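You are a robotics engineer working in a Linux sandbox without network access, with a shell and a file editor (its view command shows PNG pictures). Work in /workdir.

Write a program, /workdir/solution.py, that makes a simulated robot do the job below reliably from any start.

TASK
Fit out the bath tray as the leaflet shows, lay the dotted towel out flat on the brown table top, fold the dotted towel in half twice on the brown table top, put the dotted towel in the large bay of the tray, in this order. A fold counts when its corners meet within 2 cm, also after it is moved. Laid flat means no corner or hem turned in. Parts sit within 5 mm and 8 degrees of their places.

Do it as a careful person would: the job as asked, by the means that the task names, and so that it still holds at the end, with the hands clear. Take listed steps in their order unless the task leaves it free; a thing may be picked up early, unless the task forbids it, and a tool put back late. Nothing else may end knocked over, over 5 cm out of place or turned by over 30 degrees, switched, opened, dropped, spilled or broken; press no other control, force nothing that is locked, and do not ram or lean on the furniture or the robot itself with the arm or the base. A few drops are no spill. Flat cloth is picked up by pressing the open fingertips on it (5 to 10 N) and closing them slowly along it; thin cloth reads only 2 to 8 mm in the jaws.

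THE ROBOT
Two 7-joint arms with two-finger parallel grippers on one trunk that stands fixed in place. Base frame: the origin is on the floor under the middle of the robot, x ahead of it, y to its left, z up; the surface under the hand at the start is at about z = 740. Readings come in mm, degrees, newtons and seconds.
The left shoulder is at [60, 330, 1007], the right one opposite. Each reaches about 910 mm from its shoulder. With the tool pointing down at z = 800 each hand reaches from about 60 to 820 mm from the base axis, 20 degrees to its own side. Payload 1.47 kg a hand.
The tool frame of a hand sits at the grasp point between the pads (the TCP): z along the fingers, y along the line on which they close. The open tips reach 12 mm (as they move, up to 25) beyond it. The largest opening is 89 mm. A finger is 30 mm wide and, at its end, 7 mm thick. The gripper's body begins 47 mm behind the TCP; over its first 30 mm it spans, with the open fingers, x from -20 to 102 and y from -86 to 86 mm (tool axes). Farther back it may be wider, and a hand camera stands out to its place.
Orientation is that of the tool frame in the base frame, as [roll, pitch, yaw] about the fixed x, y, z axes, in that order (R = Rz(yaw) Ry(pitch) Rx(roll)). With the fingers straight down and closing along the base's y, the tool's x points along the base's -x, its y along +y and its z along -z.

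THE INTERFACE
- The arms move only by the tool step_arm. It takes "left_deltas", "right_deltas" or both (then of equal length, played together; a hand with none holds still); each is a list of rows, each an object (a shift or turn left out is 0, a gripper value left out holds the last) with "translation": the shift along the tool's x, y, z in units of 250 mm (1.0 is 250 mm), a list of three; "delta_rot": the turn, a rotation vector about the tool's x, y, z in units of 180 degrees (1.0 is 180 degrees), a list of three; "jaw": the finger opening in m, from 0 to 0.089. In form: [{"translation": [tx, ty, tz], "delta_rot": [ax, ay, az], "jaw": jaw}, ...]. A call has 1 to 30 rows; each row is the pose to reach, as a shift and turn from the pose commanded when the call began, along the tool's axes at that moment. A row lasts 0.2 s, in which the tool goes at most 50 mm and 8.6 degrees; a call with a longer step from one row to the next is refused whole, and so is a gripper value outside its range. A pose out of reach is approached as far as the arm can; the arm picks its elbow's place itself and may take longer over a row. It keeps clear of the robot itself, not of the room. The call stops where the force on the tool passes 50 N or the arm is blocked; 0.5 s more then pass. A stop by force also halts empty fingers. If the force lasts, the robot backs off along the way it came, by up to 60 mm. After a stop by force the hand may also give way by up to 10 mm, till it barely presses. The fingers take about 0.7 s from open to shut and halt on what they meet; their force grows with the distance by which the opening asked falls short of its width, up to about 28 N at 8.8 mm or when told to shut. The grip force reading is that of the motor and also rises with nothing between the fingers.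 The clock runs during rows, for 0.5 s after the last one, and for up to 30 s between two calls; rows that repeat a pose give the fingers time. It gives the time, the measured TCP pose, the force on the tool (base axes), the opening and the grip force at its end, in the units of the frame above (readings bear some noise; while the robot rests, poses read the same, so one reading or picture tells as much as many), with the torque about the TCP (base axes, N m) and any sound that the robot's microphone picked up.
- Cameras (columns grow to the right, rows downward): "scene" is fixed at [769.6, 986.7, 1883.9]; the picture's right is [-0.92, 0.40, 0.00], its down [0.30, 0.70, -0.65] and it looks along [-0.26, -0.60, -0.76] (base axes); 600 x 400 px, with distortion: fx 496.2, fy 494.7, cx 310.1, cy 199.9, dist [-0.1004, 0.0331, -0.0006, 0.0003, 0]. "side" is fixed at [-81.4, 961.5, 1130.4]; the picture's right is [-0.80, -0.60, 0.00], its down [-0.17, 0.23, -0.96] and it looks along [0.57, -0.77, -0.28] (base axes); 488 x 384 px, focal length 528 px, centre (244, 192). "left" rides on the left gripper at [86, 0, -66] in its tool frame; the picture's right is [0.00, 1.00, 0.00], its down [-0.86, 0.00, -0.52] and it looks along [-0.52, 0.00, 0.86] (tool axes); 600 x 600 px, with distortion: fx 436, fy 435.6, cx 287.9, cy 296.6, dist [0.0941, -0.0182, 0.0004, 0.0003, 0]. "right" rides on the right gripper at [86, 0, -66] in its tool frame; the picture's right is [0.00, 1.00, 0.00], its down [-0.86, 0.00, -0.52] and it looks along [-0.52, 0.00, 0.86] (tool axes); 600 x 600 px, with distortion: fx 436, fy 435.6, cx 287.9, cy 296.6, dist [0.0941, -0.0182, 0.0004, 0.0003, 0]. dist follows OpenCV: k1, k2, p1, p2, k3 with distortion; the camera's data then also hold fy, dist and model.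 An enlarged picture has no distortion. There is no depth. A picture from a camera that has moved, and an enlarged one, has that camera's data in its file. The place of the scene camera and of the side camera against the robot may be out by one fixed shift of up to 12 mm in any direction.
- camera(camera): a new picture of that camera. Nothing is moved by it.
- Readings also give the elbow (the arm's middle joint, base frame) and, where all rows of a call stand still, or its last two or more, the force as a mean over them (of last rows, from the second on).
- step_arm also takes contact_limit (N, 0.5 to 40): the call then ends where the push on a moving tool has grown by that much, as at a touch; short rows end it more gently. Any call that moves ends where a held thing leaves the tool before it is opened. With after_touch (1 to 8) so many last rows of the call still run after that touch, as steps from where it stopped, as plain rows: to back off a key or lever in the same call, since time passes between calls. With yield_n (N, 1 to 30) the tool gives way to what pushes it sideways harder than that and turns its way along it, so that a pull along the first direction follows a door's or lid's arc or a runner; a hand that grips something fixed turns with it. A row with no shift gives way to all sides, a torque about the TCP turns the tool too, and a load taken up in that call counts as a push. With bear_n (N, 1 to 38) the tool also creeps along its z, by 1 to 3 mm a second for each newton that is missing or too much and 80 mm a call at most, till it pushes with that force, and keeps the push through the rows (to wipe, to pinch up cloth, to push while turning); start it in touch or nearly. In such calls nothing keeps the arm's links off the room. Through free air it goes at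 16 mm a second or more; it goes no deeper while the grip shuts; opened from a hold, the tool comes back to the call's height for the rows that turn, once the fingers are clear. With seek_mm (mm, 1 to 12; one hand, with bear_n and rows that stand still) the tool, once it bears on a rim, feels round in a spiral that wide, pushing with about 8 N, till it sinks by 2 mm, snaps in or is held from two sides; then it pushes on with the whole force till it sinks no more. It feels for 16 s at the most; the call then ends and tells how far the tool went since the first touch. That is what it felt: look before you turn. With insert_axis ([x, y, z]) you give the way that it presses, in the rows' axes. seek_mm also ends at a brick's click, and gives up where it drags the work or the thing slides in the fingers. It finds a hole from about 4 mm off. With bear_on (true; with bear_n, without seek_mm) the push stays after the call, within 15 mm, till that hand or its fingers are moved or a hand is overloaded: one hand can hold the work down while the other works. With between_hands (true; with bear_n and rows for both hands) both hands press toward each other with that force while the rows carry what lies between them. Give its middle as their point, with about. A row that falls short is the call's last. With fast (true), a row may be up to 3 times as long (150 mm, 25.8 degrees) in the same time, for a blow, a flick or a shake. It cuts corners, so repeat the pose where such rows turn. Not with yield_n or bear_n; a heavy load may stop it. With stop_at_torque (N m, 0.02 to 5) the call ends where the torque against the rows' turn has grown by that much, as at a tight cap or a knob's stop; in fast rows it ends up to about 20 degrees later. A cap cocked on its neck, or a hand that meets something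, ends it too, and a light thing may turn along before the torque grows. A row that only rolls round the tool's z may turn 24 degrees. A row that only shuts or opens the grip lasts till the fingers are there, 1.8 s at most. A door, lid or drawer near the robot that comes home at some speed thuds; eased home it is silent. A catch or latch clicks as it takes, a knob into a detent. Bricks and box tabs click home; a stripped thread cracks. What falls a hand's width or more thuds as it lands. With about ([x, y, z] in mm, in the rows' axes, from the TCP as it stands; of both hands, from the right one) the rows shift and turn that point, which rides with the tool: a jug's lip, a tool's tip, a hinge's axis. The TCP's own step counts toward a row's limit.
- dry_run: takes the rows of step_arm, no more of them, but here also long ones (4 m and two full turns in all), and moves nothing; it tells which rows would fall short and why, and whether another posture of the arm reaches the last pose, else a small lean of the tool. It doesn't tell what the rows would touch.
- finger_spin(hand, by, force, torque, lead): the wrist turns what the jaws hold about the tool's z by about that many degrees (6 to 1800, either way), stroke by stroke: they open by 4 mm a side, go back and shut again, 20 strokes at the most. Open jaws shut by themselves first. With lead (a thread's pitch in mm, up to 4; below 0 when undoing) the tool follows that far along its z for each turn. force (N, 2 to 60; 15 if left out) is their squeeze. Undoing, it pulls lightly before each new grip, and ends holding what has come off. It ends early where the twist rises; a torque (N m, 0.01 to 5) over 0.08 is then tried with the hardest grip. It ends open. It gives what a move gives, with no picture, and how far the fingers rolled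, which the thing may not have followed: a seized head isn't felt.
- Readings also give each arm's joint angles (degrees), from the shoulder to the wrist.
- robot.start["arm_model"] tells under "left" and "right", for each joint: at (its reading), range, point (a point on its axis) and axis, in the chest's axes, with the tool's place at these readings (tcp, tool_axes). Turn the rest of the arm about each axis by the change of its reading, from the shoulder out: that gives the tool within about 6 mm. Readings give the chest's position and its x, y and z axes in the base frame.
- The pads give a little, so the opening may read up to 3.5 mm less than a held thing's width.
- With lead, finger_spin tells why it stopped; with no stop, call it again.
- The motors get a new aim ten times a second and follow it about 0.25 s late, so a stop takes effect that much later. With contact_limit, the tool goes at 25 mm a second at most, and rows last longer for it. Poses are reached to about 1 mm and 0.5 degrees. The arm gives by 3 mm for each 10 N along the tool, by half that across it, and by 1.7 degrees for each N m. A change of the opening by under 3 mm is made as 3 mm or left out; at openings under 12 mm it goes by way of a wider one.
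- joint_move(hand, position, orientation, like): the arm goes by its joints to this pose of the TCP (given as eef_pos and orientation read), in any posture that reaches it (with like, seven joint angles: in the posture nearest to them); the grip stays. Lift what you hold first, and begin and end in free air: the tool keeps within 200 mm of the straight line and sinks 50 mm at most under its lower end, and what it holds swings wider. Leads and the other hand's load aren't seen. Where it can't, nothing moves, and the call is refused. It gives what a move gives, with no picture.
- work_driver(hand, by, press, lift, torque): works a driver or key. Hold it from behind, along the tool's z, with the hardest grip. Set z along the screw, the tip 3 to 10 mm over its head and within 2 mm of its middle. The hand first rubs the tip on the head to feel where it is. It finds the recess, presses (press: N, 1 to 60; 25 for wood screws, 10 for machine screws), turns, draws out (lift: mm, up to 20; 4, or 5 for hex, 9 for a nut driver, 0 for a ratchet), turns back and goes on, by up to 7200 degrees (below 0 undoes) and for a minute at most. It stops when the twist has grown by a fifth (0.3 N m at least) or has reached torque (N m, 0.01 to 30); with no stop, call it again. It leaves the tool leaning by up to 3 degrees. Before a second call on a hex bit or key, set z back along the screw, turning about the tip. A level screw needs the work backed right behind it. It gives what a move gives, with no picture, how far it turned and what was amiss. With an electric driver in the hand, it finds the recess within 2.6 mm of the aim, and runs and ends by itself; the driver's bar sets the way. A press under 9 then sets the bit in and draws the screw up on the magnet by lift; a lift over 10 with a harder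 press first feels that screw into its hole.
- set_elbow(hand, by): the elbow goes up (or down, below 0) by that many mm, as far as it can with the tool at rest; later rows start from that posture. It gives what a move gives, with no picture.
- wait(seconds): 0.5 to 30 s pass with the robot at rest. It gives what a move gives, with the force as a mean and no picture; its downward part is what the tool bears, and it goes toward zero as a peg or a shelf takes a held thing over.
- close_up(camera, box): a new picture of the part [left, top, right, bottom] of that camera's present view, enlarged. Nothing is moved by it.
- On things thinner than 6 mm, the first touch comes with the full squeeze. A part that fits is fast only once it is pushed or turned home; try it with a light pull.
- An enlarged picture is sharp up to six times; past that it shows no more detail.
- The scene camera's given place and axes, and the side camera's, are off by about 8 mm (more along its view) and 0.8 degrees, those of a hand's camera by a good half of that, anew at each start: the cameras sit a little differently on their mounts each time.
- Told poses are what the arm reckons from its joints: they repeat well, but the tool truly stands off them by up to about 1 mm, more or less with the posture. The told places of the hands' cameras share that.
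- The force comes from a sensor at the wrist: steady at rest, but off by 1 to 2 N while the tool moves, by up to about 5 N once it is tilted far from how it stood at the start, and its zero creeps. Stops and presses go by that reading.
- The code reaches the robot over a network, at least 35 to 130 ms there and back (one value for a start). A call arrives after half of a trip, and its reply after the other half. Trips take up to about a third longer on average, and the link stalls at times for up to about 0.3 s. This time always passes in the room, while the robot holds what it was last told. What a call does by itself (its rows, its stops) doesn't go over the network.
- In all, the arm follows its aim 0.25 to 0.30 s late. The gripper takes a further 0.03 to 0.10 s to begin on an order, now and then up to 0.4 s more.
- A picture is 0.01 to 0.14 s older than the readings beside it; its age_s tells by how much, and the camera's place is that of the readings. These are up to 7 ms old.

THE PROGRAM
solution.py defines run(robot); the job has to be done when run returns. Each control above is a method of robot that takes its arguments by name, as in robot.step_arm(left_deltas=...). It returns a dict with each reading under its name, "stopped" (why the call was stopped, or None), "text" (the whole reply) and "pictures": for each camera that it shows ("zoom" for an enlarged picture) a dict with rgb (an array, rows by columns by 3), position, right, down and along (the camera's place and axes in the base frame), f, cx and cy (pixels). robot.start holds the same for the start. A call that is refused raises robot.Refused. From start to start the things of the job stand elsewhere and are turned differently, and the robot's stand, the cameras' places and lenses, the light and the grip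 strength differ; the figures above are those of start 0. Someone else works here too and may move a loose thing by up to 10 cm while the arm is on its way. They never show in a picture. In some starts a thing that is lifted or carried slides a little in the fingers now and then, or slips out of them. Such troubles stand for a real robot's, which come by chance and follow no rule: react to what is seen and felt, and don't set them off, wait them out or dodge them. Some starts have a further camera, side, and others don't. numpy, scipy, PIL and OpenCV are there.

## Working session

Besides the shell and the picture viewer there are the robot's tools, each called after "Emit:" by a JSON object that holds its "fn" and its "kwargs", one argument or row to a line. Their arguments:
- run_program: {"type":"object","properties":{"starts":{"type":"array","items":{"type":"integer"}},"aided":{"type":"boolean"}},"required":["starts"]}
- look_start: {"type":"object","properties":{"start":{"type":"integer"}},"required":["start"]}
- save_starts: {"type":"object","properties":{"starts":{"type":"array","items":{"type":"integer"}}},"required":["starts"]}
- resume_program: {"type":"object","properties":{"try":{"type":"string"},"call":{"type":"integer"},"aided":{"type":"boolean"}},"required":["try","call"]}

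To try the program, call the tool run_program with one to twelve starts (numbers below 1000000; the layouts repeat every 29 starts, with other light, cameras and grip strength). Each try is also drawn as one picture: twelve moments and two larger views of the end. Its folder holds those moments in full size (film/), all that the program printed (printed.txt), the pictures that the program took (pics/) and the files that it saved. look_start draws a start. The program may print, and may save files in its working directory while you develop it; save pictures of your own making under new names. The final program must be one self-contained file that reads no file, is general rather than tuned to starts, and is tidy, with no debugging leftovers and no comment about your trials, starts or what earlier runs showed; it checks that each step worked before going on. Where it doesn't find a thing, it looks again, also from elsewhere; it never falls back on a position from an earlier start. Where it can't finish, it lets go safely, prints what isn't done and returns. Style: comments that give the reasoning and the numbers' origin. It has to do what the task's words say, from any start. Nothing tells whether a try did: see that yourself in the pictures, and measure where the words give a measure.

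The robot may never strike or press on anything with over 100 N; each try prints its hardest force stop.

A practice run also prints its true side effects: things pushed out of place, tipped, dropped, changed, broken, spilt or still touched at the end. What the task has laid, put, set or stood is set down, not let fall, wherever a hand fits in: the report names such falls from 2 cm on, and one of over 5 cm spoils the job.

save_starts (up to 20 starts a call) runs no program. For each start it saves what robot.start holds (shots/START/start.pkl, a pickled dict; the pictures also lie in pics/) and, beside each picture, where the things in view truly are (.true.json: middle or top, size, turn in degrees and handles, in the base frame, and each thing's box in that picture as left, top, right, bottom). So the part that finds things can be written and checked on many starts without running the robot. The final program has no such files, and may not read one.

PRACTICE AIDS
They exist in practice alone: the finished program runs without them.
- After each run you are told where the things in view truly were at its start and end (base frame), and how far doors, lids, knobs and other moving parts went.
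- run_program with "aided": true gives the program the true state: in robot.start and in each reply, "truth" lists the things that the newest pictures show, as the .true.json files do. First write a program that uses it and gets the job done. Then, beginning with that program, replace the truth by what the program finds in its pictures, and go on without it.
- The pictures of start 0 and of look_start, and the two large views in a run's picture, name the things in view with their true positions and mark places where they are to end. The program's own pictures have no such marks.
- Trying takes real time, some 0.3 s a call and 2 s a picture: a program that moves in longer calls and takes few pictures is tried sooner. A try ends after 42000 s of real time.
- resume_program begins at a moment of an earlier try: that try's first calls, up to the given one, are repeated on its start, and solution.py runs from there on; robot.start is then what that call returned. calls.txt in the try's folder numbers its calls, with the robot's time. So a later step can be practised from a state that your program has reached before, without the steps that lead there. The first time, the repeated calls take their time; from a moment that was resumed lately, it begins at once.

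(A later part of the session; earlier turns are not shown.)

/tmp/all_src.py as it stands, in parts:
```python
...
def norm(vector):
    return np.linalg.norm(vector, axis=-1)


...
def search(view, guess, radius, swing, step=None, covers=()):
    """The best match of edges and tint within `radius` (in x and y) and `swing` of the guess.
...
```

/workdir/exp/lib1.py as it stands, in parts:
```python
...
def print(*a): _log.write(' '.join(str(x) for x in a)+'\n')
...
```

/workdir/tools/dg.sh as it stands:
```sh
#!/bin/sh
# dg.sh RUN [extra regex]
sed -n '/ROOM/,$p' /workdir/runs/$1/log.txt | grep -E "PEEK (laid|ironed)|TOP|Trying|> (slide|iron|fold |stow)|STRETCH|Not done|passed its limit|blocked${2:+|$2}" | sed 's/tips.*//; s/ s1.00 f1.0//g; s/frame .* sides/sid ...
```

```bash
cd /workdir; cat tools/fv.py tools/vs.py; grep -nE "PEEK (held|laid|let)|look " runs/036_start207/log.txt | sed -n '/^[0-9]*:\[25[4-9]/,/^[0-9]*:\[34[5-9]/p' | cut -c1-130
```

```text
#!/usr/bin/env python3
"""fv.py cols w R run n n [run n ..]: rectified top views round the towel (x up, y left), true corners marked"""
exec(open('/workdir/tools/vload.py').read())
cols,W,R=map(int,sys.argv[1:4]); ims=[]
for t in sys.argv[4:]:
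    if 'start' in t: d=t; continue
    if t[0]=='R': R=int(t[1:]); continue
    v=view_of(d,int(t)); tw=v.raw.get('dotted towel'); c=np.array(tw['centre'][:2]) if tw else np.array([float(k) for k in os.environ['C'].split(',')])
    g=np.linspace(R,-R,W); X,Y=np.meshgrid(g+c[0],g+c[1],indexing='ij'); z=float(os.environ.get('Z',745))
    P=v.project(np.stack([X.ravel(),Y.ravel(),np.full(W*W,z)],1)).reshape(W,W,2).astype(np.float32)
    im=cv2.remap(v.rgb.astype(np.uint8),P[...,0],P[...,1],cv2.INTER_CUBIC)
    if tw:
        for k,p in enumerate(tw['own_corners']):
            q=(int((c[1]+R-p[1])/(2*R)*W),int((c[0]+R-p[0])/(2*R)*W)); cv2.circle(im,q,2,(255,0,0),-1); cv2.putText(im,str(k),(q[0]+3,q[1]-3),0,.4,(255,0,0),1)
    cv2.putText(im,f'{d[9:]} v{t}',(3,14),0,.5,(0,255,0),1); ims.append(im)
tile(ims,cols,'/tmp/v/a.png')
#!/usr/bin/env python3
"""vs.py cols w run n n n [run n n ...] : raw hand views"""
exec(open('/workdir/tools/vload.py').read())
os.system("rm -f /tmp/v/a.png"); ims=[]; a,b=(int(k) for k in os.environ.get('CROP','60,500').split(','))
for t in sys.argv[3:]:
    if 'start' in t: d=t; continue
    v=view_of(d,int(t)); im=v.rgb.astype(np.uint8)[a:b,300-(b-a)//2:300+(b-a)//2].copy(); cv2.putText(im,f'{d[9:]} v{t} {v.s["hand"][0]}',(5,20),0,.6,(0,255,0),2); ims.append(im)
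tile(ims,int(sys.argv[1]),'/tmp/v/a.png',int(sys.argv[2]))
496:[254 503s 898r]   look left view53
501:[256 510s 903r]   look right view54
510:[262 524s 932r]   look left view55
518:[267 533s 962r]   look right view56
519:[267 533s 962r] PEEK held [[409,-134,748],[685,-98,765],[696,229,772],[418,271,748]] open 0.95 top 774.0 
521:[269 539s 984r]   look right view57
522:[269 539s 984r] PEEK laid [[393,-136,748],[435,-117,753],[434,237,761],[428,267,748]] open 0.5 top 762.0 
533:[276 549s 1013r]   look right view58
534:[276 549s 1013r] PEEK let right [[393,-138,745],[416,-136,755],[410,262,750],[424,271,744]] open 0.51 top 758.0 
546:[286 573s 1036r]   look left view59
563:[297 596s 1078r]   look left view60
580:[308 619s 1119r]   look left view61
588:[312 630s 1127r]   look right view62
601:[321 645s 1177r]   look left view63
613:[329 657s 1224r]   look right view64
614:[329 657s 1224r] PEEK held [[381,-135,744],[398,-136,751],[447,203,775],[473,224,773]] open 0.46 top 791.0 
616:[331 662s 1253r]   look right view65
617:[331 662s 1253r] PEEK laid [[380,-136,743],[397,-138,751],[410,-117,774],[430,-138,755]] open 0.24 top 778.0 
630:[342 682s 1334r]   look right view66
631:[342 682s 1334r] PEEK let right [[376,-137,741],[389,-143,745],[373,-153,741],[417,-147,757]] open 0.27 top 761.0 
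644:[353 706s 1373r]   look left view67
659:[363 730s 1402r]   look left view68
673:[372 751s 1432r]   look left view69
685:[380 770s 1463r]   look left view70
690:[383 776s 1468r]   look right view71
695:[385 779s 1471r]   look right view72
706:[392 790s 1518r]   look right view73
707:[392 790s 1518r] PEEK held [[357,-111,710],[366,-118,748],[365,-126,745],[377,-123,769]] open 0.23 top 798.0 
710:[395 800s 1569r]   look right view74
711:[395 800s 1569r] PEEK laid [[676,-486,747],[522,-360,747],[486,-359,747],[492,-375,760]] open 0.22 top 795.0 
716:[399 805s 1590r]   look right view75
717:[399 805s 1590r] PEEK let right [[673,-486,747],[519,-362,747],[479,-340,747],[479,-346,758]] open 0.26 top 774.0 
725:[405 816s 1619r]   look right view76
```

```bash
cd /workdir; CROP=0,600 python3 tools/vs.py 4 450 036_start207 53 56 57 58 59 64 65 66
```

```text
(no output)
```

View /tmp/v/a.png

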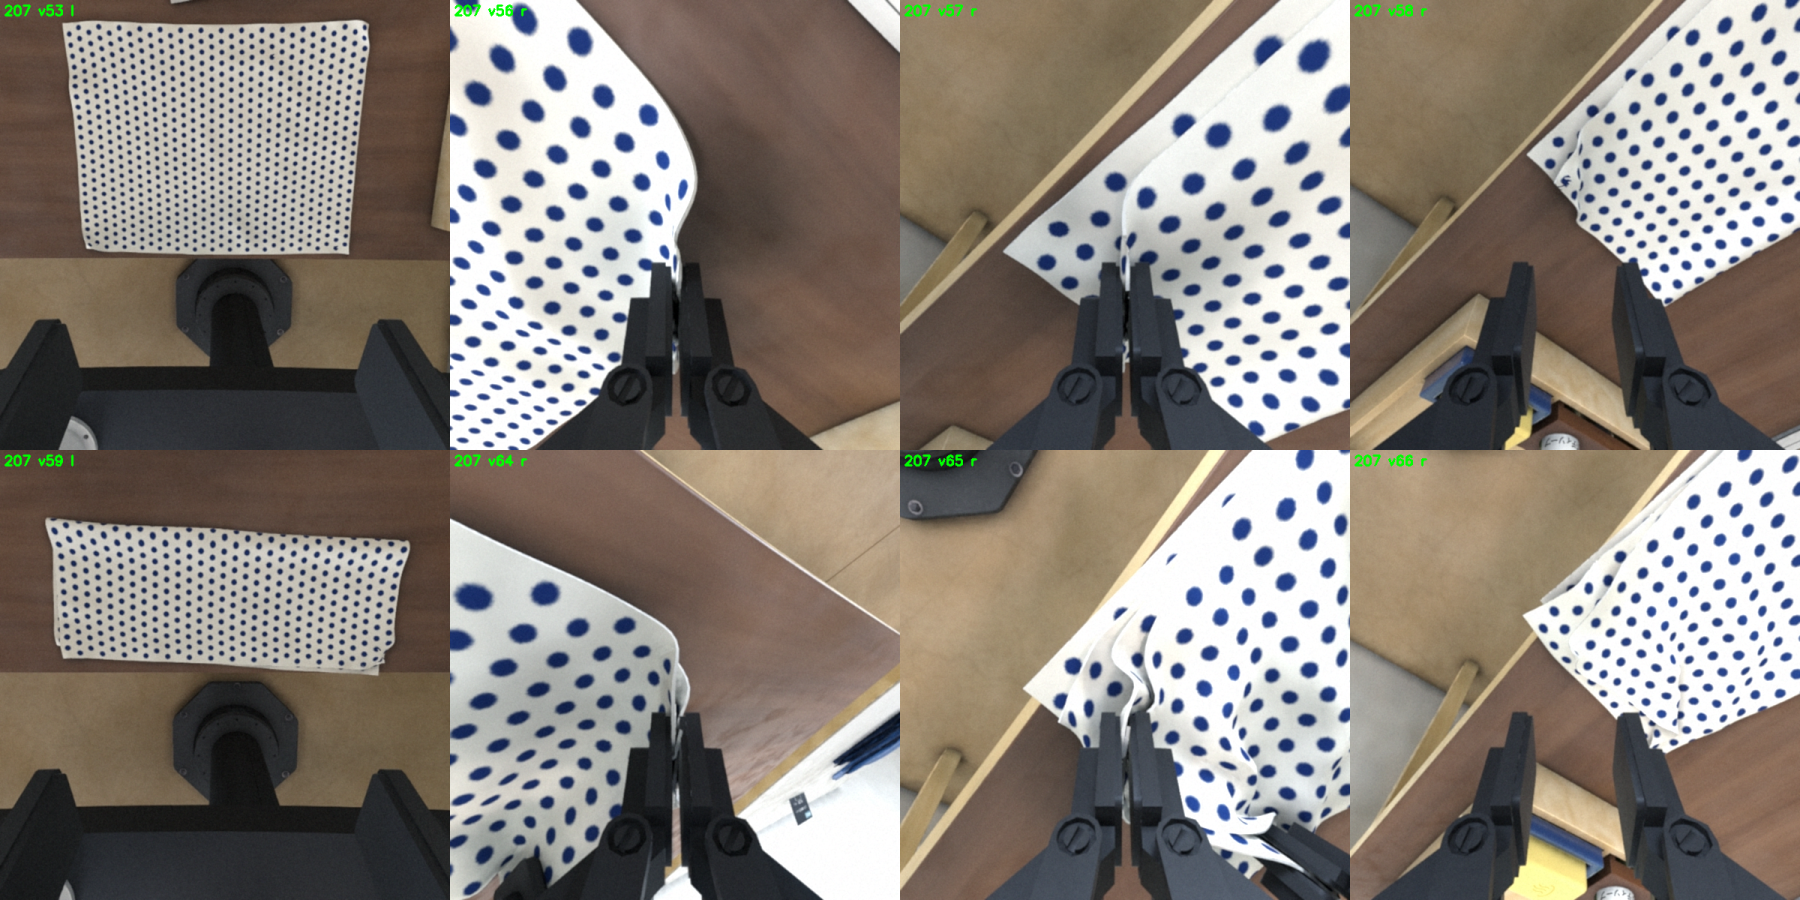

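```bash
cd /workdir; sh tools/dg.sh 036_start176 '> (unfold|draw_out|lay_open|spread)' | grep -v "laid\|> spread" | cut -c1-140 | head -75
```

```text
[231] TOP v53 area 0.242 [[408,62,741|503,31,752|308,-28,781|230,4,741]] top 798.0  sides [449,336,298,124] blunt [264,74,2,26] 
[250] STRETCHED 439.7 {right:12.7,left:2.3}
[250] > lay_open 439.7
[257] TOP v57 area 0.602 [[257,293,741|524,464,759|345,152,742|510,-3,748]] top 769.0  sides [406,330,386,105] blunt [15,2,4,33] 
[257] Trying again: the towel offers no place to take it by.
[270] TOP v58 area 0.627 [[257,293,741|524,464,759|345,152,742|509,-5,741]] top 768.0  sides [308,332,508,386] blunt [104,2,176,11] 
[287] STRETCHED 259.0 {right:0.0,left:2.0}
[287] > lay_open 259.0
[288] Trying again: the towel slipped out.
[301] TOP v61 area 0.294 [[253,194,764|517,204,758|203,250,741|265,133,741]] top 778.0  sides [541,440,301,18] blunt [236,140,11,0] 
[324] STRETCHED 440.1 {right:2.3,left:3.2}
[324] > lay_open 440.1
[329] > unfold
[331] TOP v65 area 0.471 [[283,243,743|541,415,741|316,150,745|505,-9,747]] top 765.0  sides [10,242,421,483] blunt [58,4,50,26] 
[331] > draw_out right
[342] TOP v66 area 0.392 [[247,324,743|412,239,741|435,231,761|352,-38,741]] top 794.0  sides [32,195,427,359] blunt [29,22,2,4] 
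[366] Trying again: the move was stopped: stopped in row 11 (left hand): the held thing left the tool; the commanded pose is now the measure
[366] > draw_out right
[381] TOP v70 area 0.414 [[305,227,741|340,293,741|420,248,750|353,-17,741]] top 781.0  sides [131,194,369,374] blunt [0,23,59,2] 
[398] STRETCHED 357.2 {right:2.3,left:2.9}
[414] TOP v75 area 0.616 [[220,222,749|394,374,759|353,181,750|514,-24,741]] top 766.0  sides [473,294,326,295] blunt [0,18,73,162] 
[417] TOP v76 area 0.615 [[220,222,749|394,374,759|353,181,750|514,-24,741]] top 766.0  sides [473,296,324,295] blunt [0,19,74,162] 
[433] STRETCHED 364.3 {left:1.6,right:2.3}
[447] TOP v80 area 0.787 [[525,351,741|202,322,741|377,40,741|492,-20,748]] top 778.0  sides [241,326,310,364] blunt [2,0,8,3] 
[450] TOP v81 area 0.787 [[525,351,741|202,322,741|377,40,741|492,-20,748]] top 778.0  sides [241,325,309,363] blunt [2,1,8,3] 
[465] STRETCHED 348.5 {right:2.3,left:2.0}
[480] TOP v86 area 0.893 [[526,365,741|212,314,741|285,-31,741|551,-6,755]] top 760.0  sides [286,323,368,393] blunt [5,1,9,5] 
[480] > iron {depth:57.6}
[488] TOP v87 area 0.899 [[526,365,741|212,314,741|284,-31,741|567,-26,758]] top 760.0  sides [287,324,368,392] blunt [5,1,1,5] 
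[497] > draw_out left
[506] TOP v89 area 0.278 [[383,162,741|290,150,771|326,453,774|357,214,742]] top 777.0  sides [93,114,414,500] blunt [28,14,6,128] 
[524] STRETCHED 337.3 {left:3.2,right:3.6}
[539] TOP v94 area 0.303 [[527,16,741|448,5,760|536,339,741|506,101,746]] top 775.0  sides [110,97,441,456] blunt [27,41,40,31] 
[541] TOP v95 area 0.305 [[527,16,741|448,5,760|536,339,741|506,101,746]] top 775.0  sides [110,97,442,458] blunt [27,41,40,31] 
[559] STRETCHED 338.2 {left:4.4,right:3.2}
[574] TOP v100 area 0.838 [[352,-96,741|448,3,751|517,392,741|227,275,760]] top 763.0  sides [211,339,409,400] blunt [1,10,2,18] 
[577] TOP v101 area 0.839 [[352,-96,741|448,3,751|517,392,741|227,275,760]] top 763.0  sides [212,340,410,400] blunt [2,11,2,18] 
[594] STRETCHED 365.9 {left:2.0,right:3.2}
[610] TOP v106 area 0.798 [[352,-96,741|448,-3,747|517,385,746|230,276,760]] top 760.0  sides [209,325,410,395] blunt [2,11,3,5] 
[612] TOP v107 area 0.797 [[352,-96,741|448,-3,747|517,385,746|230,276,760]] top 760.0  sides [208,325,410,395] blunt [2,11,3,5] 
[628] STRETCHED 372.7 {left:2.0,right:3.2}
[644] TOP v112 area 0.867 [[333,-83,741|469,36,745|534,392,742|234,302,760]] top 761.0  sides [240,326,415,388] blunt [2,10,15,8] 
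[647] TOP v113 area 0.867 [[333,-83,741|469,36,745|534,392,742|234,302,760]] top 761.0  sides [240,326,415,387] blunt [2,11,15,8] 
[664] STRETCHED 363.5 {left:2.0,right:4.0}
[680] TOP v118 area 0.870 [[335,-96,741|471,37,747|521,382,741|224,285,760]] top 760.0  sides [246,329,414,378] blunt [2,11,22,8] 
[682] TOP v119 area 0.870 [[335,-96,741|471,37,747|521,382,741|224,285,760]] top 760.0  sides [245,330,414,381] blunt [2,11,22,9] 
[698] STRETCHED 355.2 {left:2.0,right:3.2}
[715] TOP v124 area 0.861 [[334,-103,741|469,29,747|522,373,741|226,278,760]] top 760.0  sides [241,328,414,377] blunt [2,11,19,8] 
[718] TOP v125 area 0.860 [[334,-103,741|469,29,747|522,373,741|226,278,760]] top 760.0  sides [240,327,414,377] blunt [2,11,19,8] 
[735] STRETCHED 362.2 {left:2.0,right:3.2}
[751] TOP v130 area 0.864 [[338,-99,741|475,33,748|525,378,741|228,283,760]] top 760.0  sides [241,329,415,381] blunt [2,11,21,9] 
[753] TOP v131 area 0.864 [[338,-99,741|475,33,748|525,378,741|228,283,760]] top 760.0  sides [242,329,415,381] blunt [1,11,21,10] 
[769] STRETCHED 354.6 {left:2.0,right:3.2}
[786] TOP v136 area 0.845 [[327,-91,741|470,25,743|526,369,741|224,293,760]] top 769.0  sides [252,330,414,388] blunt [2,11,28,9] 
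[789] TOP v137 area 0.844 [[327,-91,741|470,25,743|526,369,741|224,293,760]] top 769.0  sides [252,330,414,387] blunt [2,11,28,9] 
[806] STRETCHED 375.0 {left:2.0,right:3.2}
[822] TOP v142 area 0.888 [[312,-83,741|479,32,756|526,386,741|228,305,760]] top 765.0  sides [243,326,414,386] blunt [1,10,22,7] 
[825] TOP v143 area 0.889 [[312,-83,741|479,32,756|526,386,741|228,305,760]] top 765.0  sides [244,327,414,386] blunt [1,11,22,7] 
[842] STRETCHED 354.9 {right:3.6,left:2.0}
[858] TOP v148 area 0.854 [[323,-90,741|488,28,744|523,372,741|226,293,760]] top 761.0  sides [245,329,411,392] blunt [1,11,25,11] 
[860] TOP v149 area 0.855 [[323,-90,741|488,28,744|523,372,741|226,293,760]] top 761.0  sides [245,329,412,393] blunt [1,11,25,11] 
[876] STRETCHED 355.0 {left:2.3,right:3.6}
[893] TOP v154 area 0.855 [[322,-88,741|490,29,747|525,373,742|221,295,760]] top 768.0  sides [251,329,413,395] blunt [1,11,33,8] 
[896] TOP v155 area 0.857 [[322,-88,741|490,29,747|525,373,742|221,295,760]] top 768.0  sides [251,329,413,395] blunt [1,11,33,8] 
[913] STRETCHED 343.8 {right:4.0,left:2.0}
[928] TOP v160 area 0.832 [[323,-92,741|497,26,750|527,358,746|225,290,760]] top 767.0  sides [252,333,411,379] blunt [2,11,34,10] 
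[930] TOP v161 area 0.832 [[323,-92,741|497,26,750|527,358,746|225,290,760]] top 767.0  sides [252,333,411,380] blunt [2,11,34,10] 
[946] STRETCHED 339.8 {right:4.0,left:2.3}
[963] TOP v166 area 0.851 [[321,-96,741|501,23,752|525,360,741|222,288,760]] top 767.0  sides [257,333,414,386] blunt [2,11,36,11] 
[966] TOP v167 area 0.851 [[321,-96,741|501,23,752|525,360,741|222,288,760]] top 767.0  sides [257,334,414,386] blunt [2,11,36,11] 
[983] STRETCHED 340.1 {right:3.6,left:2.3}
[999] TOP v172 area 0.859 [[324,-93,741|505,21,752|527,363,741|223,289,760]] top 766.0  sides [254,329,413,391] blunt [1,11,35,8] 
[1001] TOP v173 area 0.861 [[324,-93,741|505,21,752|527,363,741|223,289,760]] top 766.0  sides [255,330,414,391] blunt [2,11,35,8] 
[1017] STRETCHED 340.5 {right:4.4,left:2.0}
[1033] TOP v178 area 0.835 [[315,-92,741|494,20,752|526,356,743|223,293,760]] top 766.0  sides [258,332,412,382] blunt [2,11,35,11] 
```

```bash
cd /workdir; python3 tools/fv.py 5 380 300 036_start176 53 57 58 66 75 80 86 100 106 124; sed -n '/^\[647 /,/^\[682 /p' runs/036_start176/log.txt | grep -v "^\[[0-9 sr]*\]   \. " | cut -c1-220
```

```text
[647 1306s 3229r]   look left view113
[647 1306s 3230r] TOP view113 area 0.867 [[333,-83,741],[469,36,745],[534,392,742],[234,302,760]] open 0.85 top 761.0  frame [[335,-84],[222,315],[555,13],[537,399]] sides [240,326,415,387] blunt [2,11,15,8] tips [<C- 53
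[647 1306s 3230r] > take left:[<C- 536,392 a-128 s0.99 f1.0>,-1] 46 right:[<pt 540,-23 a136 s0.18 f1.0>,1] 46
[650 1310s 3234r]   look left view114
[650 1310s 3234r] > close_on left:[<C- 534,392 a-128 s0.99 f1.0>,-1] 46
[654 1318s 3259r] PINCHED {left:2.3}
[656 1321s 3270r]   look right view115
[656 1321s 3270r] > close_on right:[<pt 527,-18 a140 s0.07 f1.0>,1] 46
[662 1334s 3329r] PINCHED {right:4.0}
[664 1340s 3356r] STRETCHED 363.5 {left:2.0,right:4.0}
[667 1348s 3407r]   look left view116
[667 1348s 3407r] PEEK laid [[337,-96,741],[475,33,747],[506,357,745],[224,285,760]] open 0.82 top 768.0 
[667 1348s 3407r] > let_go left [0.7,0.7]
[670 1354s 3433r] > let_go right [0.7,-0.7]
[673 1360s 3451r] > smooth
[678 1368s 3458r]   look left view117
[680 1371s 3461r]   look left view118
[680 1371s 3462r] TOP view118 area 0.870 [[335,-96,741],[471,37,747],[521,382,741],[224,285,760]] open 0.84 top 760.0  frame [[337,-97],[211,298],[558,12],[527,388]] sides [246,329,414,378] blunt [2,11,22,8] tips [<C- 52
[680 1371s 3462r] > spread
[682 1372s 3464r]   look left view119
```

View /tmp/v/a.png

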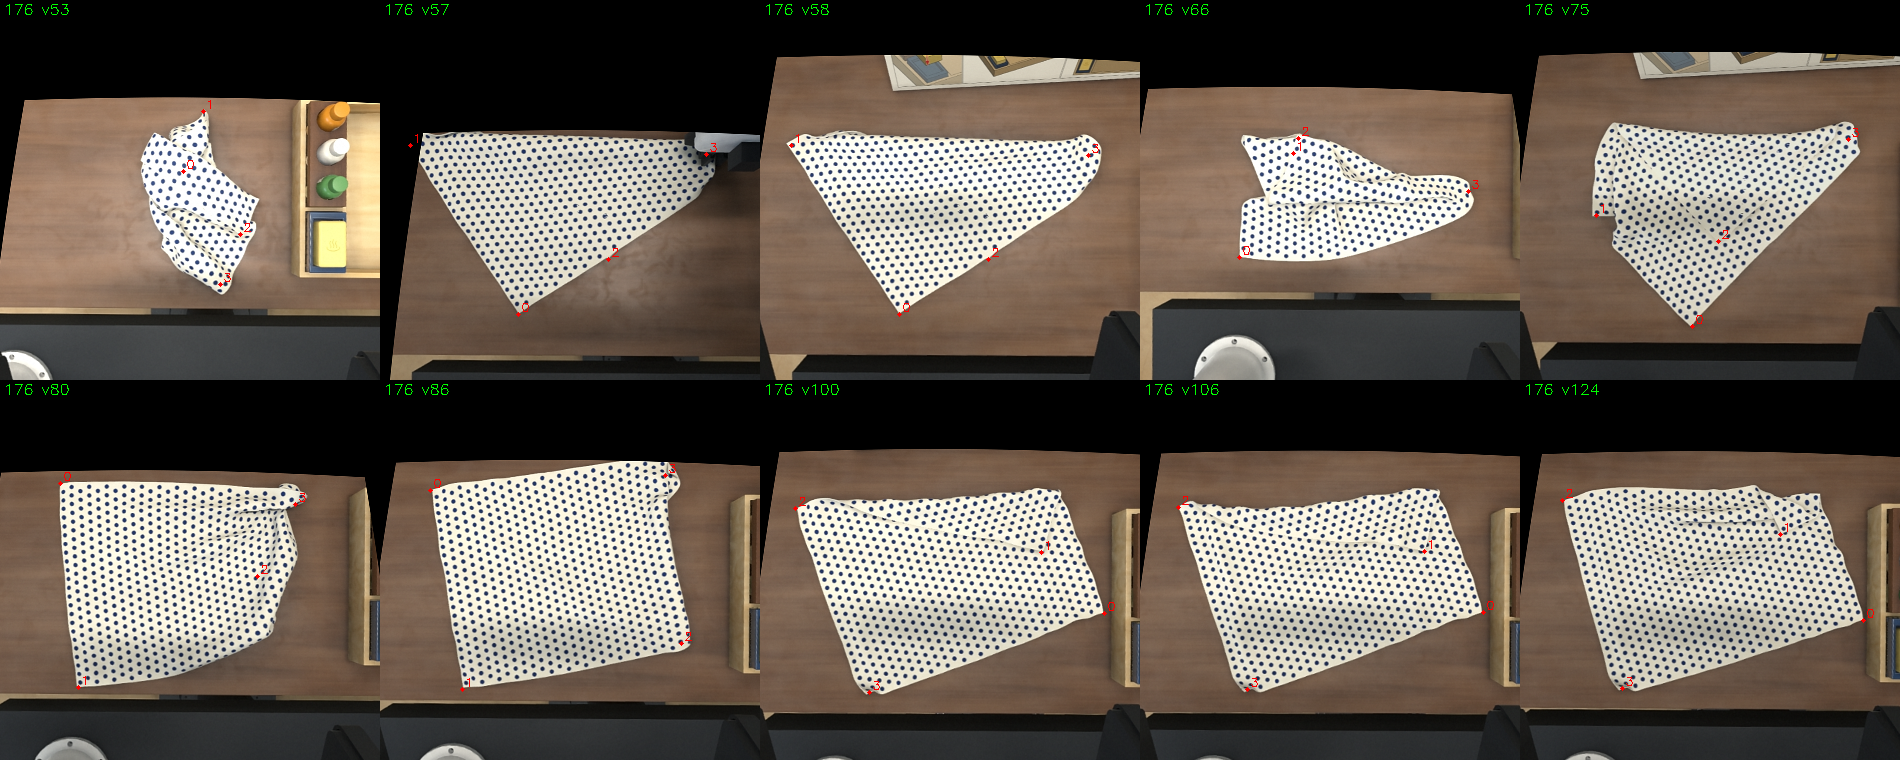

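```bash
cd /workdir; cat > tools/tr.py <<'EOF'
#!/usr/bin/env python3
"""tr.py RUN... : one-line trace of the towel steps"""
import sys,re
for r in sys.argv[1:]:
    L=open(f'/workdir/runs/{r}/log.txt').read().split('\n'); out=[]; on=False
    for l in L:
        on=on or 'ROOM' in l
        if not on: continue
        if m:=re.search(r'TOP view(\d+) area (\S+)',l):
            if not (out and out[-1].startswith('v') ): out.append(f'v{m[1]}:{float(m[2]):.2f}')
        elif '> take' in l: out.append('T('+' '.join(a[0].upper()+':'+b for a,b in re.findall(r'(left|right):\[<(\S+)',l))+')')
        elif m:=re.search(r'STRETCHED (\d+)',l): out.append('='+m[1])
        elif m:=re.search(r'> (iron|slide|tug|unfold|draw_out|stow|inspect)',l): out.append(m[1])
        elif re.search(r'> fold ',l): out.append('FOLD1' if '1] 46' in l else 'FOLD2')
        elif m:=re.search(r'Trying again: (.{0,48})',l): out.append(f'!![{l.split()[0][1:]} {m[1]}]')
        elif 'Not done' in l or 'Traceback' in l: out.append(l[-60:])
    print(r[4:], L[-2].split(']')[0] if len(L)>1 else '', ' '.join(out)[:int(__import__('os').environ.get('N',1500))],'\n')
EOF
python3 tools/tr.py $(ls runs | grep ^036 | grep -v "176\|177")
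```

```text
start174 [813 1971s 5133r v40:0.23 T(R:C- L:pt) =309 v44:0.41 T(L:C+) =358 v47:0.92 iron v48:0.92 T(R:pt L:pt) =352 v52:0.93 T(R:pt L:pt) =372 v56:0.86 T(R:C- L:C+) =362 v61:0.92 iron iron v62:0.92 iron iron v63:0.92 T(R:pt L:pt) =356 v67:0.93 iron v68:0.94 T(R:pt L:pt) =363 v72:0.91 T(R:pt L:pt) =355 v76:0.92 iron v77:0.93 T(R:pt L:pt) =353 v81:0.92 T(R:C- L:C+) =353 v86:0.92 iron v87:0.93 T(R:pt L:pt) =348 v91:0.92 T(R:C- L:C+) =354 v96:0.92 iron v97:0.93 iron v98:0.93 T(R:pt L:pt) =351 v102:0.92 T(R:C- L:C+) =352 v107:0.91 iron v108:0.92 iron v109:0.92 iron v110:0.92 T(R:pt L:pt) =348 v114:0.91 T(R:C- L:C+) =353 v119:0.92 iron v120:0.93 T(R:pt L:pt) =350 v124:0.92 T(R:C- L:C+) =354 v129:0.92 iron v130:0.93 iron v131:0.94 T(R:pt L:pt) =349 v135:0.91 T(R:C- L:C+) =349 v140:0.92 iron v141:0.93 T(R:pt L:pt) =346 v145:0.92 T(R:C- L:C+) =349 r] Not done: the towel does not lie folded in the large bay. 

start183 [426 864s 1694r v46:0.23 T(L:C- R:pt) =440 v50:0.56 T(L:C+) =339 v53:1.00 iron iron v54:1.01 slide v55:1.03 FOLD1 slide T(R:pt L:pt) iron v61:0.51 slide v62:0.52 slide v63:0.52 FOLD2 T(R:pt L:pt) iron stow v69:0.26 slide stow v70:0.26 slide stow v71:0.26 iron stow v72:0.26 T(R:pt) iron inspect v78:0.26 

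start184 [1266 2557s 5167r v220:0.25 T(R:C- L:pt) =440 !![639 the move was stopped: stopped in row 18 (right h] v223:0.55 T(L:C+ R:pt) =378 v227:0.92 T(L:C- R:pt) =368 v232:0.94 T(L:C- R:pt) =352 v237:0.93 T(L:C- R:pt) =348 v242:0.94 iron iron v243:0.94 iron v244:0.96 T(L:pt) draw_out v246:0.51 T(L:pt R:pt) =334 v251:0.52 T(R:C- L:pt) =331 v256:0.84 T(R:C- L:C+) =346 v261:1.01 iron v262:1.01 FOLD1 slide T(R:pt L:pt) iron v268:0.53 slide v269:0.53 slide v270:0.52 FOLD2 T(R:pt L:pt) iron stow v276:0.25 iron stow v277:0.26 T(R:pt) iron inspect v284:0.31 unfold v285:0.32 T(R:pt) !![1066 the towel has moved.] unfold v287:0.32 T(R:pt) !![1075 the towel has moved.] unfold v289:0.32 T(R:pt) !![1084 the towel has moved.] v291:0.31 T(R:pt L:pt) =321 v295:0.63 T(R:C- L:C+) =349 v300:1.01 FOLD1 slide T(R:pt L:pt) iron v306:0.52 iron v307:0.51 FOLD2 T(R:pt L:pt) iron stow v313:0.26 T(R:pt) iron inspect v319:0.24 

start190 [754 1457s 2723r v52:0.23 T(R:C- L:pt) =155 draw_out v55:0.38 T(R:pt L:pt) !![264 the towel has moved.] v58:0.39 T(R:pt L:pt) =374 v63:0.81 T(R:C+ L:pt) =215 draw_out v67:0.49 T(L:C+ R:C-) =440 v71:0.23 T(L:pt) =440 v74:0.58 T(L:C+) =361 v77:1.00 iron v78:1.00 FOLD1 slide T(R:pt L:pt) iron v84:0.51 slide v85:0.51 FOLD2 T(R:pt L:pt) iron stow v91:0.26 T(R:pt) iron inspect v98:0.31 unfold v99:0.33 T(R:pt) !![535 there is no clear way for the right hand.] unfold v100:0.33 T(R:pt) !![542 the hands cannot take the towel where it lies.] unfold v101:0.33 T(R:pt) !![549 there is no clear way for the right hand.] v102:0.32 !![556 the towel offers no place to take it by.] v103:0.32 !![563 the towel offers no place to take it by.] v104:0.32 !![570 the towel offers no place to take it by.] unfold v105:0.33 T(R:pt) !![577 the hands cannot take the towel where it lies.] unfold v106:0.33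 T(R:pt) !![584 there is no clear way for the right hand.] unfold v107:0.33 T(R:pt) !![591 there is no clear way for the right hand.] v108:0.32 !![598 the towel offers no place to take it by.] v109:0.33 !![605 the towel offers no place to take it by.] v110:0.32 !![612 the towel offers no place to take it by.] unfold v111:0.33 T(R:pt) !![619 there is no clear way for the right hand.] unfold v112:0.33 T(R:pt) !![626 there is no clear way for the right hand.] unfold v113:0.33 T(R:pt) !![633 there is no clear way for the right hand.] v114:0.32 !![640 the towel offers no place to take it by.] v115:0.32 !![647 the towel offers no  

start198 [513 1058s 2293r v48:0.25 T(L:C- R:pt) !![250 the move was stopped: stopped in row 9 (right ha] draw_out v53:0.63 T(L:pt R:pt) =433 v57:0.52 T(L:C+) =307 v61:0.52 T(L:C+ R:pt) =440 v65:0.55 T(R:C-) =336 v68:1.00 slide v69:1.02 iron v71:1.01 iron v72:1.01 T(R:pt L:pt) =353 v76:1.01 iron iron v77:1.02 FOLD1 T(R:pt L:pt) iron v83:0.52 FOLD2 T(R:pt L:pt) iron stow v89:0.26 iron stow v90:0.27 T(R:pt) iron inspect v96:0.24 iron inspect v97:0.25 

start200 [502 1061s 1960r v64:0.22 T(R:pt L:pt) =440 v68:0.53 T(L:C+) =361 v71:0.92 T(L:pt R:pt) =346 v75:1.02 iron v76:1.02 FOLD1 slide T(R:pt L:pt) iron v82:0.52 slide v83:0.52 slide v84:0.52 FOLD2 T(R:pt L:pt) iron stow v90:0.26 T(R:pt) iron inspect v96:0.25 

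start204 [505 1034s 1742r v70:0.23 T(R:C- L:pt) =439 v74:0.54 T(L:C+) =363 v77:1.02 iron v79:1.04 FOLD1 T(R:pt L:pt) iron v85:0.52 slide v86:0.52 slide v87:0.52 FOLD2 T(R:pt L:pt) iron stow v93:0.26 slide stow v94:0.26 iron stow v95:0.26 slide stow v96:0.26 T(R:pt) iron inspect v102:0.26 iron inspect v103:0.26 

start207 [405 816s 1619r v44:0.20 T(L:C- R:C-) =440 v48:0.58 T(L:C+) =339 v51:1.01 iron iron v52:1.01 slide v53:1.03 FOLD1 T(R:pt L:pt) iron v59:0.52 slide v60:0.52 slide v61:0.52 FOLD2 T(R:pt L:pt) iron stow v67:0.26 slide stow v68:0.26 slide stow v69:0.24 iron stow v70:0.24 T(R:pt) iron inspect v76:0.26 

start220 [1047 2268s 5872r v52:0.21 T(L:C- R:pt) =440 v56:0.58 T(L:C+) =344 v59:1.01 iron iron v60:1.01 FOLD1 T(R:pt L:pt) iron v66:0.51 iron v67:0.50 slide v68:0.50 slide v69:0.50 FOLD2 T(R:pt L:pt) iron stow v75:0.25 slide stow v76:0.25 iron stow v77:0.25 slide stow v78:0.25 T(R:pt) iron inspect v85:0.28 unfold v86:0.31 T(R:pt) !![435 the towel has moved.] unfold v88:0.30 T(R:pt) draw_out v90:0.40 T(R:pt L:C+) !![459 the towel has moved.] v92:0.40 T(R:pt L:C+) =306 v97:0.47 T(L:C+ R:pt) =321 v101:0.46 T(R:pt L:C-) =417 v107:0.66 T(L:C+ R:pt) =402 v111:0.58 T(R:pt) =232 draw_out v113:0.36 T(R:pt L:pt) =439 v117:0.52 T(L:C-) =267 v120:0.45 T(L:pt) =417 v123:0.49 T(L:pt R:pt) =312 v128:0.45 T(R:pt L:pt) =345 v132:0.71 T(R:pt L:pt) =300 v138:0.63 T(L:pt R:pt) !![773 the move was stopped: stopped in row 4 (right ha] draw_out v142:0.70 T(R:pt L:pt) =361 v146:0.72 T(R:pt L:C+) =331 v151:1.00 iron v152:1.00 iron v153:1.00 slide v154:1.02 FOLD1 T(R:pt L:pt) iron v160:0.51 slide v161:0.51 slide v162:0.51 FOLD2 T(R:pt L:pt) iron stow v168:0.25 iron stow v169:0.27 unfold v170:0.28 T(R:pt) draw_out v172:0.27 T(L:C+ R:pt) =229 draw_out v175:0.50 T(L:C+ R:pt) =412 r] Not done: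 the towel does not lie folded in the large bay. 

start224 [810 1722s 4419r v46:0.25 T(L:C- R:pt) =440 v50:0.43 T(L:pt) =440 v53:0.28 T(L:pt) =440 v57:0.33 T(R:C- L:pt) =335 v61:0.75 T(R:C+ L:pt) =336 v66:0.99 iron v67:0.99 T(R:pt L:pt) =338 v71:1.01 iron v72:1.02 iron v73:1.02 T(L:pt R:pt) =350 v77:1.01 iron v78:1.01 slide v79:1.02 FOLD1 T(R:pt L:pt) iron v85:0.51 FOLD2 T(R:pt L:pt) iron stow v91:0.26 T(R:pt) iron inspect v98:0.27 unfold v99:0.28 T(R:pt) draw_out v101:0.30 T(R:pt L:pt) =254 v106:0.46 T(R:pt L:C+) =305 v110:0.49 T(L:pt R:pt) =351 v114:0.96 T(R:C- L:C+) =338 v119:1.00 iron v120:1.01 FOLD1 T(R:pt L:pt) iron v126:0.53 slide v127:0.53 slide v128:0.52 FOLD2 T(R:pt L:pt) iron stow v134:0.26 slide stow v135:0.26 T(R:pt) iron inspect v141:0.27 slide inspect v142:0.27 slide inspect v143:0.26 
```

```bash
cd /workdir; cat > tools/st.py <<'EOF'
#!/usr/bin/env python3
"""st.py RUN... : stow events"""
import sys,re,numpy as np,json
def corners(l):
    m=re.search(r'(\[\[-?\d+,-?\d+,\d+\].*?\]\]) open',l); return np.array(json.loads(m.group(1))) if m else None
f=lambda a:','.join(f'{int(v):+d}' for v in a)
sp=lambda c:f'{np.linalg.norm(c[:,None]-c,axis=2).max():.0f}/{np.linalg.norm(c[:,None,:2]-c[:,:2],axis=2).max():.0f}'
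for r in sys.argv[1:]:
    L=open(f'/workdir/runs/{r}/log.txt').read().split('\n'); sw=[l.split('] ')[1] for l in L if 'SWING' in l]
    for i,l in enumerate(L):
        if ' TOP ' in l: last=corners(l); v=re.search(r'view(\d+)',l)[1]
        if re.search(r'> take right:.*\] 70$',l):
            out=f"{r[9:]:>4} {l.split()[0][1:]} {sw[0] if sw else ''} v{v} table {sp(last)}"
            for m in L[i+1:]:
                if k:=re.search(r'look \w+ view(\d+)',m): v=k[1]
                if k:=re.search(r'PINCHED .*:(.*)}',m): out+=' w'+k[1]
                if 'Trying' in m: out+=' TRY'; break
                if k:=re.search(r'PEEK (held|laid|let)| TOP ',m):
                    d=corners(m); out+=f" | v{v} {k[1] or 'TOP'} {sp(d)}"
                    if not k[1]: out+='  '+' '.join(f(x) for x in d-d.mean(0)); break
            print(out)
EOF
python3 tools/st.py $(ls runs | grep ^036)
```

```text
 183 404 SWING 1 OFFSET 22 v72 table 38/21 w6.4 | v75 held 26/23 | v76 laid 27/21 | v77 let 56/55 | v78 TOP 63/63  +20,+13,-2 +17,-10,-2 +0,+3,-2 -38,-7,+7
 184 1039 SWING 0 OFFSET 0 v277 table 31/22 w10.5 | v280 held 52/33 | v281 laid 176/176 | v282 let 168/168 | v284 TOP 168/167  +32,-69,+9 -60,-62,-4 +2,+50,+14 +26,+80,-18
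 184 1245 SWING 0 OFFSET 0 v313 table 23/15 w6.3 | v316 held 30/22 | v317 laid 48/31 | v318 let 14/14 | v319 TOP 13/13  +8,+1,+0 +1,+0,+0 -4,+0,+3 -5,-1,-2
 190 508 SWING 1 OFFSET 0 v91 table 20/13 w9.7 | v94 held 23/20 | v95 laid 175/175 | v96 let 151/151 | v98 TOP 186/186  +37,+64,-11 +25,+60,+17 -103,-57,-6 +40,-67,+1
 198 490 SWING 0 OFFSET 22 v90 table 15/13 w8.1 | v93 held 35/14 | v94 laid 45/13 | v95 let 25/19 | v96 TOP 19/9  +2,-2,-4 +2,-3,-3 +0,+4,-5 -3,+2,+12
 200 480 SWING 1 OFFSET 22 v90 table 15/15 w7.5 | v93 held 29/16 | v94 laid 28/16 | v95 let 16/15 | v96 TOP 16/16  -3,+3,+5 -1,+0,+3 -3,-8,-4 +7,+3,-4
 204 478 SWING 0 OFFSET 0 v96 table 30/26 w6.1 | v99 held 35/17 | v100 laid 39/24 | v101 let 31/30 | v102 TOP 30/29  -8,+2,-4 -9,-13,+6 +10,+8,-2 +6,+3,+0
 207 383 SWING 1 OFFSET 0 v70 table 39/28 w4.8 | v73 held 63/23 | v74 laid 229/229 | v75 let 243/243 | v76 TOP 248/248  +139,-104,-2 -17,+21,-2 -58,+44,-2 -64,+38,+6
 220 408 SWING 0 OFFSET 22 v78 table 19/13 w13.3 | v81 held 26/12 | v82 laid 214/214 | v83 let 253/251 | v85 TOP 255/252  +182,-21,+32 -49,-6,-14 -65,+15,-14 -68,+11,-4
 224 503 SWING 1 OFFSET 22 v91 table 17/16 w5.2 | v94 held 33/29 | v95 laid 189/185 | v96 let 226/226 | v98 TOP 237/237  -60,+33,+0 -55,+8,+0 -39,+26,+0 +154,-69,+0
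 224 774 SWING 1 OFFSET 22 v135 table 39/24 w6.8 | v138 held 29/25 | v139 laid 29/24 | v140 let 35/34 | v141 TOP 33/31  +16,+15,-1 +1,-11,-6 -10,+1,-4 -7,-4,+11
```

```bash
cd /workdir; CROP=0,600 python3 tools/vs.py 5 380 036_start184 277 279 280 281 284 036_start190 91 93 94 95 98 036_start220 78 80 81 82 85 036_start224 91 93 94 95 98
```

```text
(no output)
```

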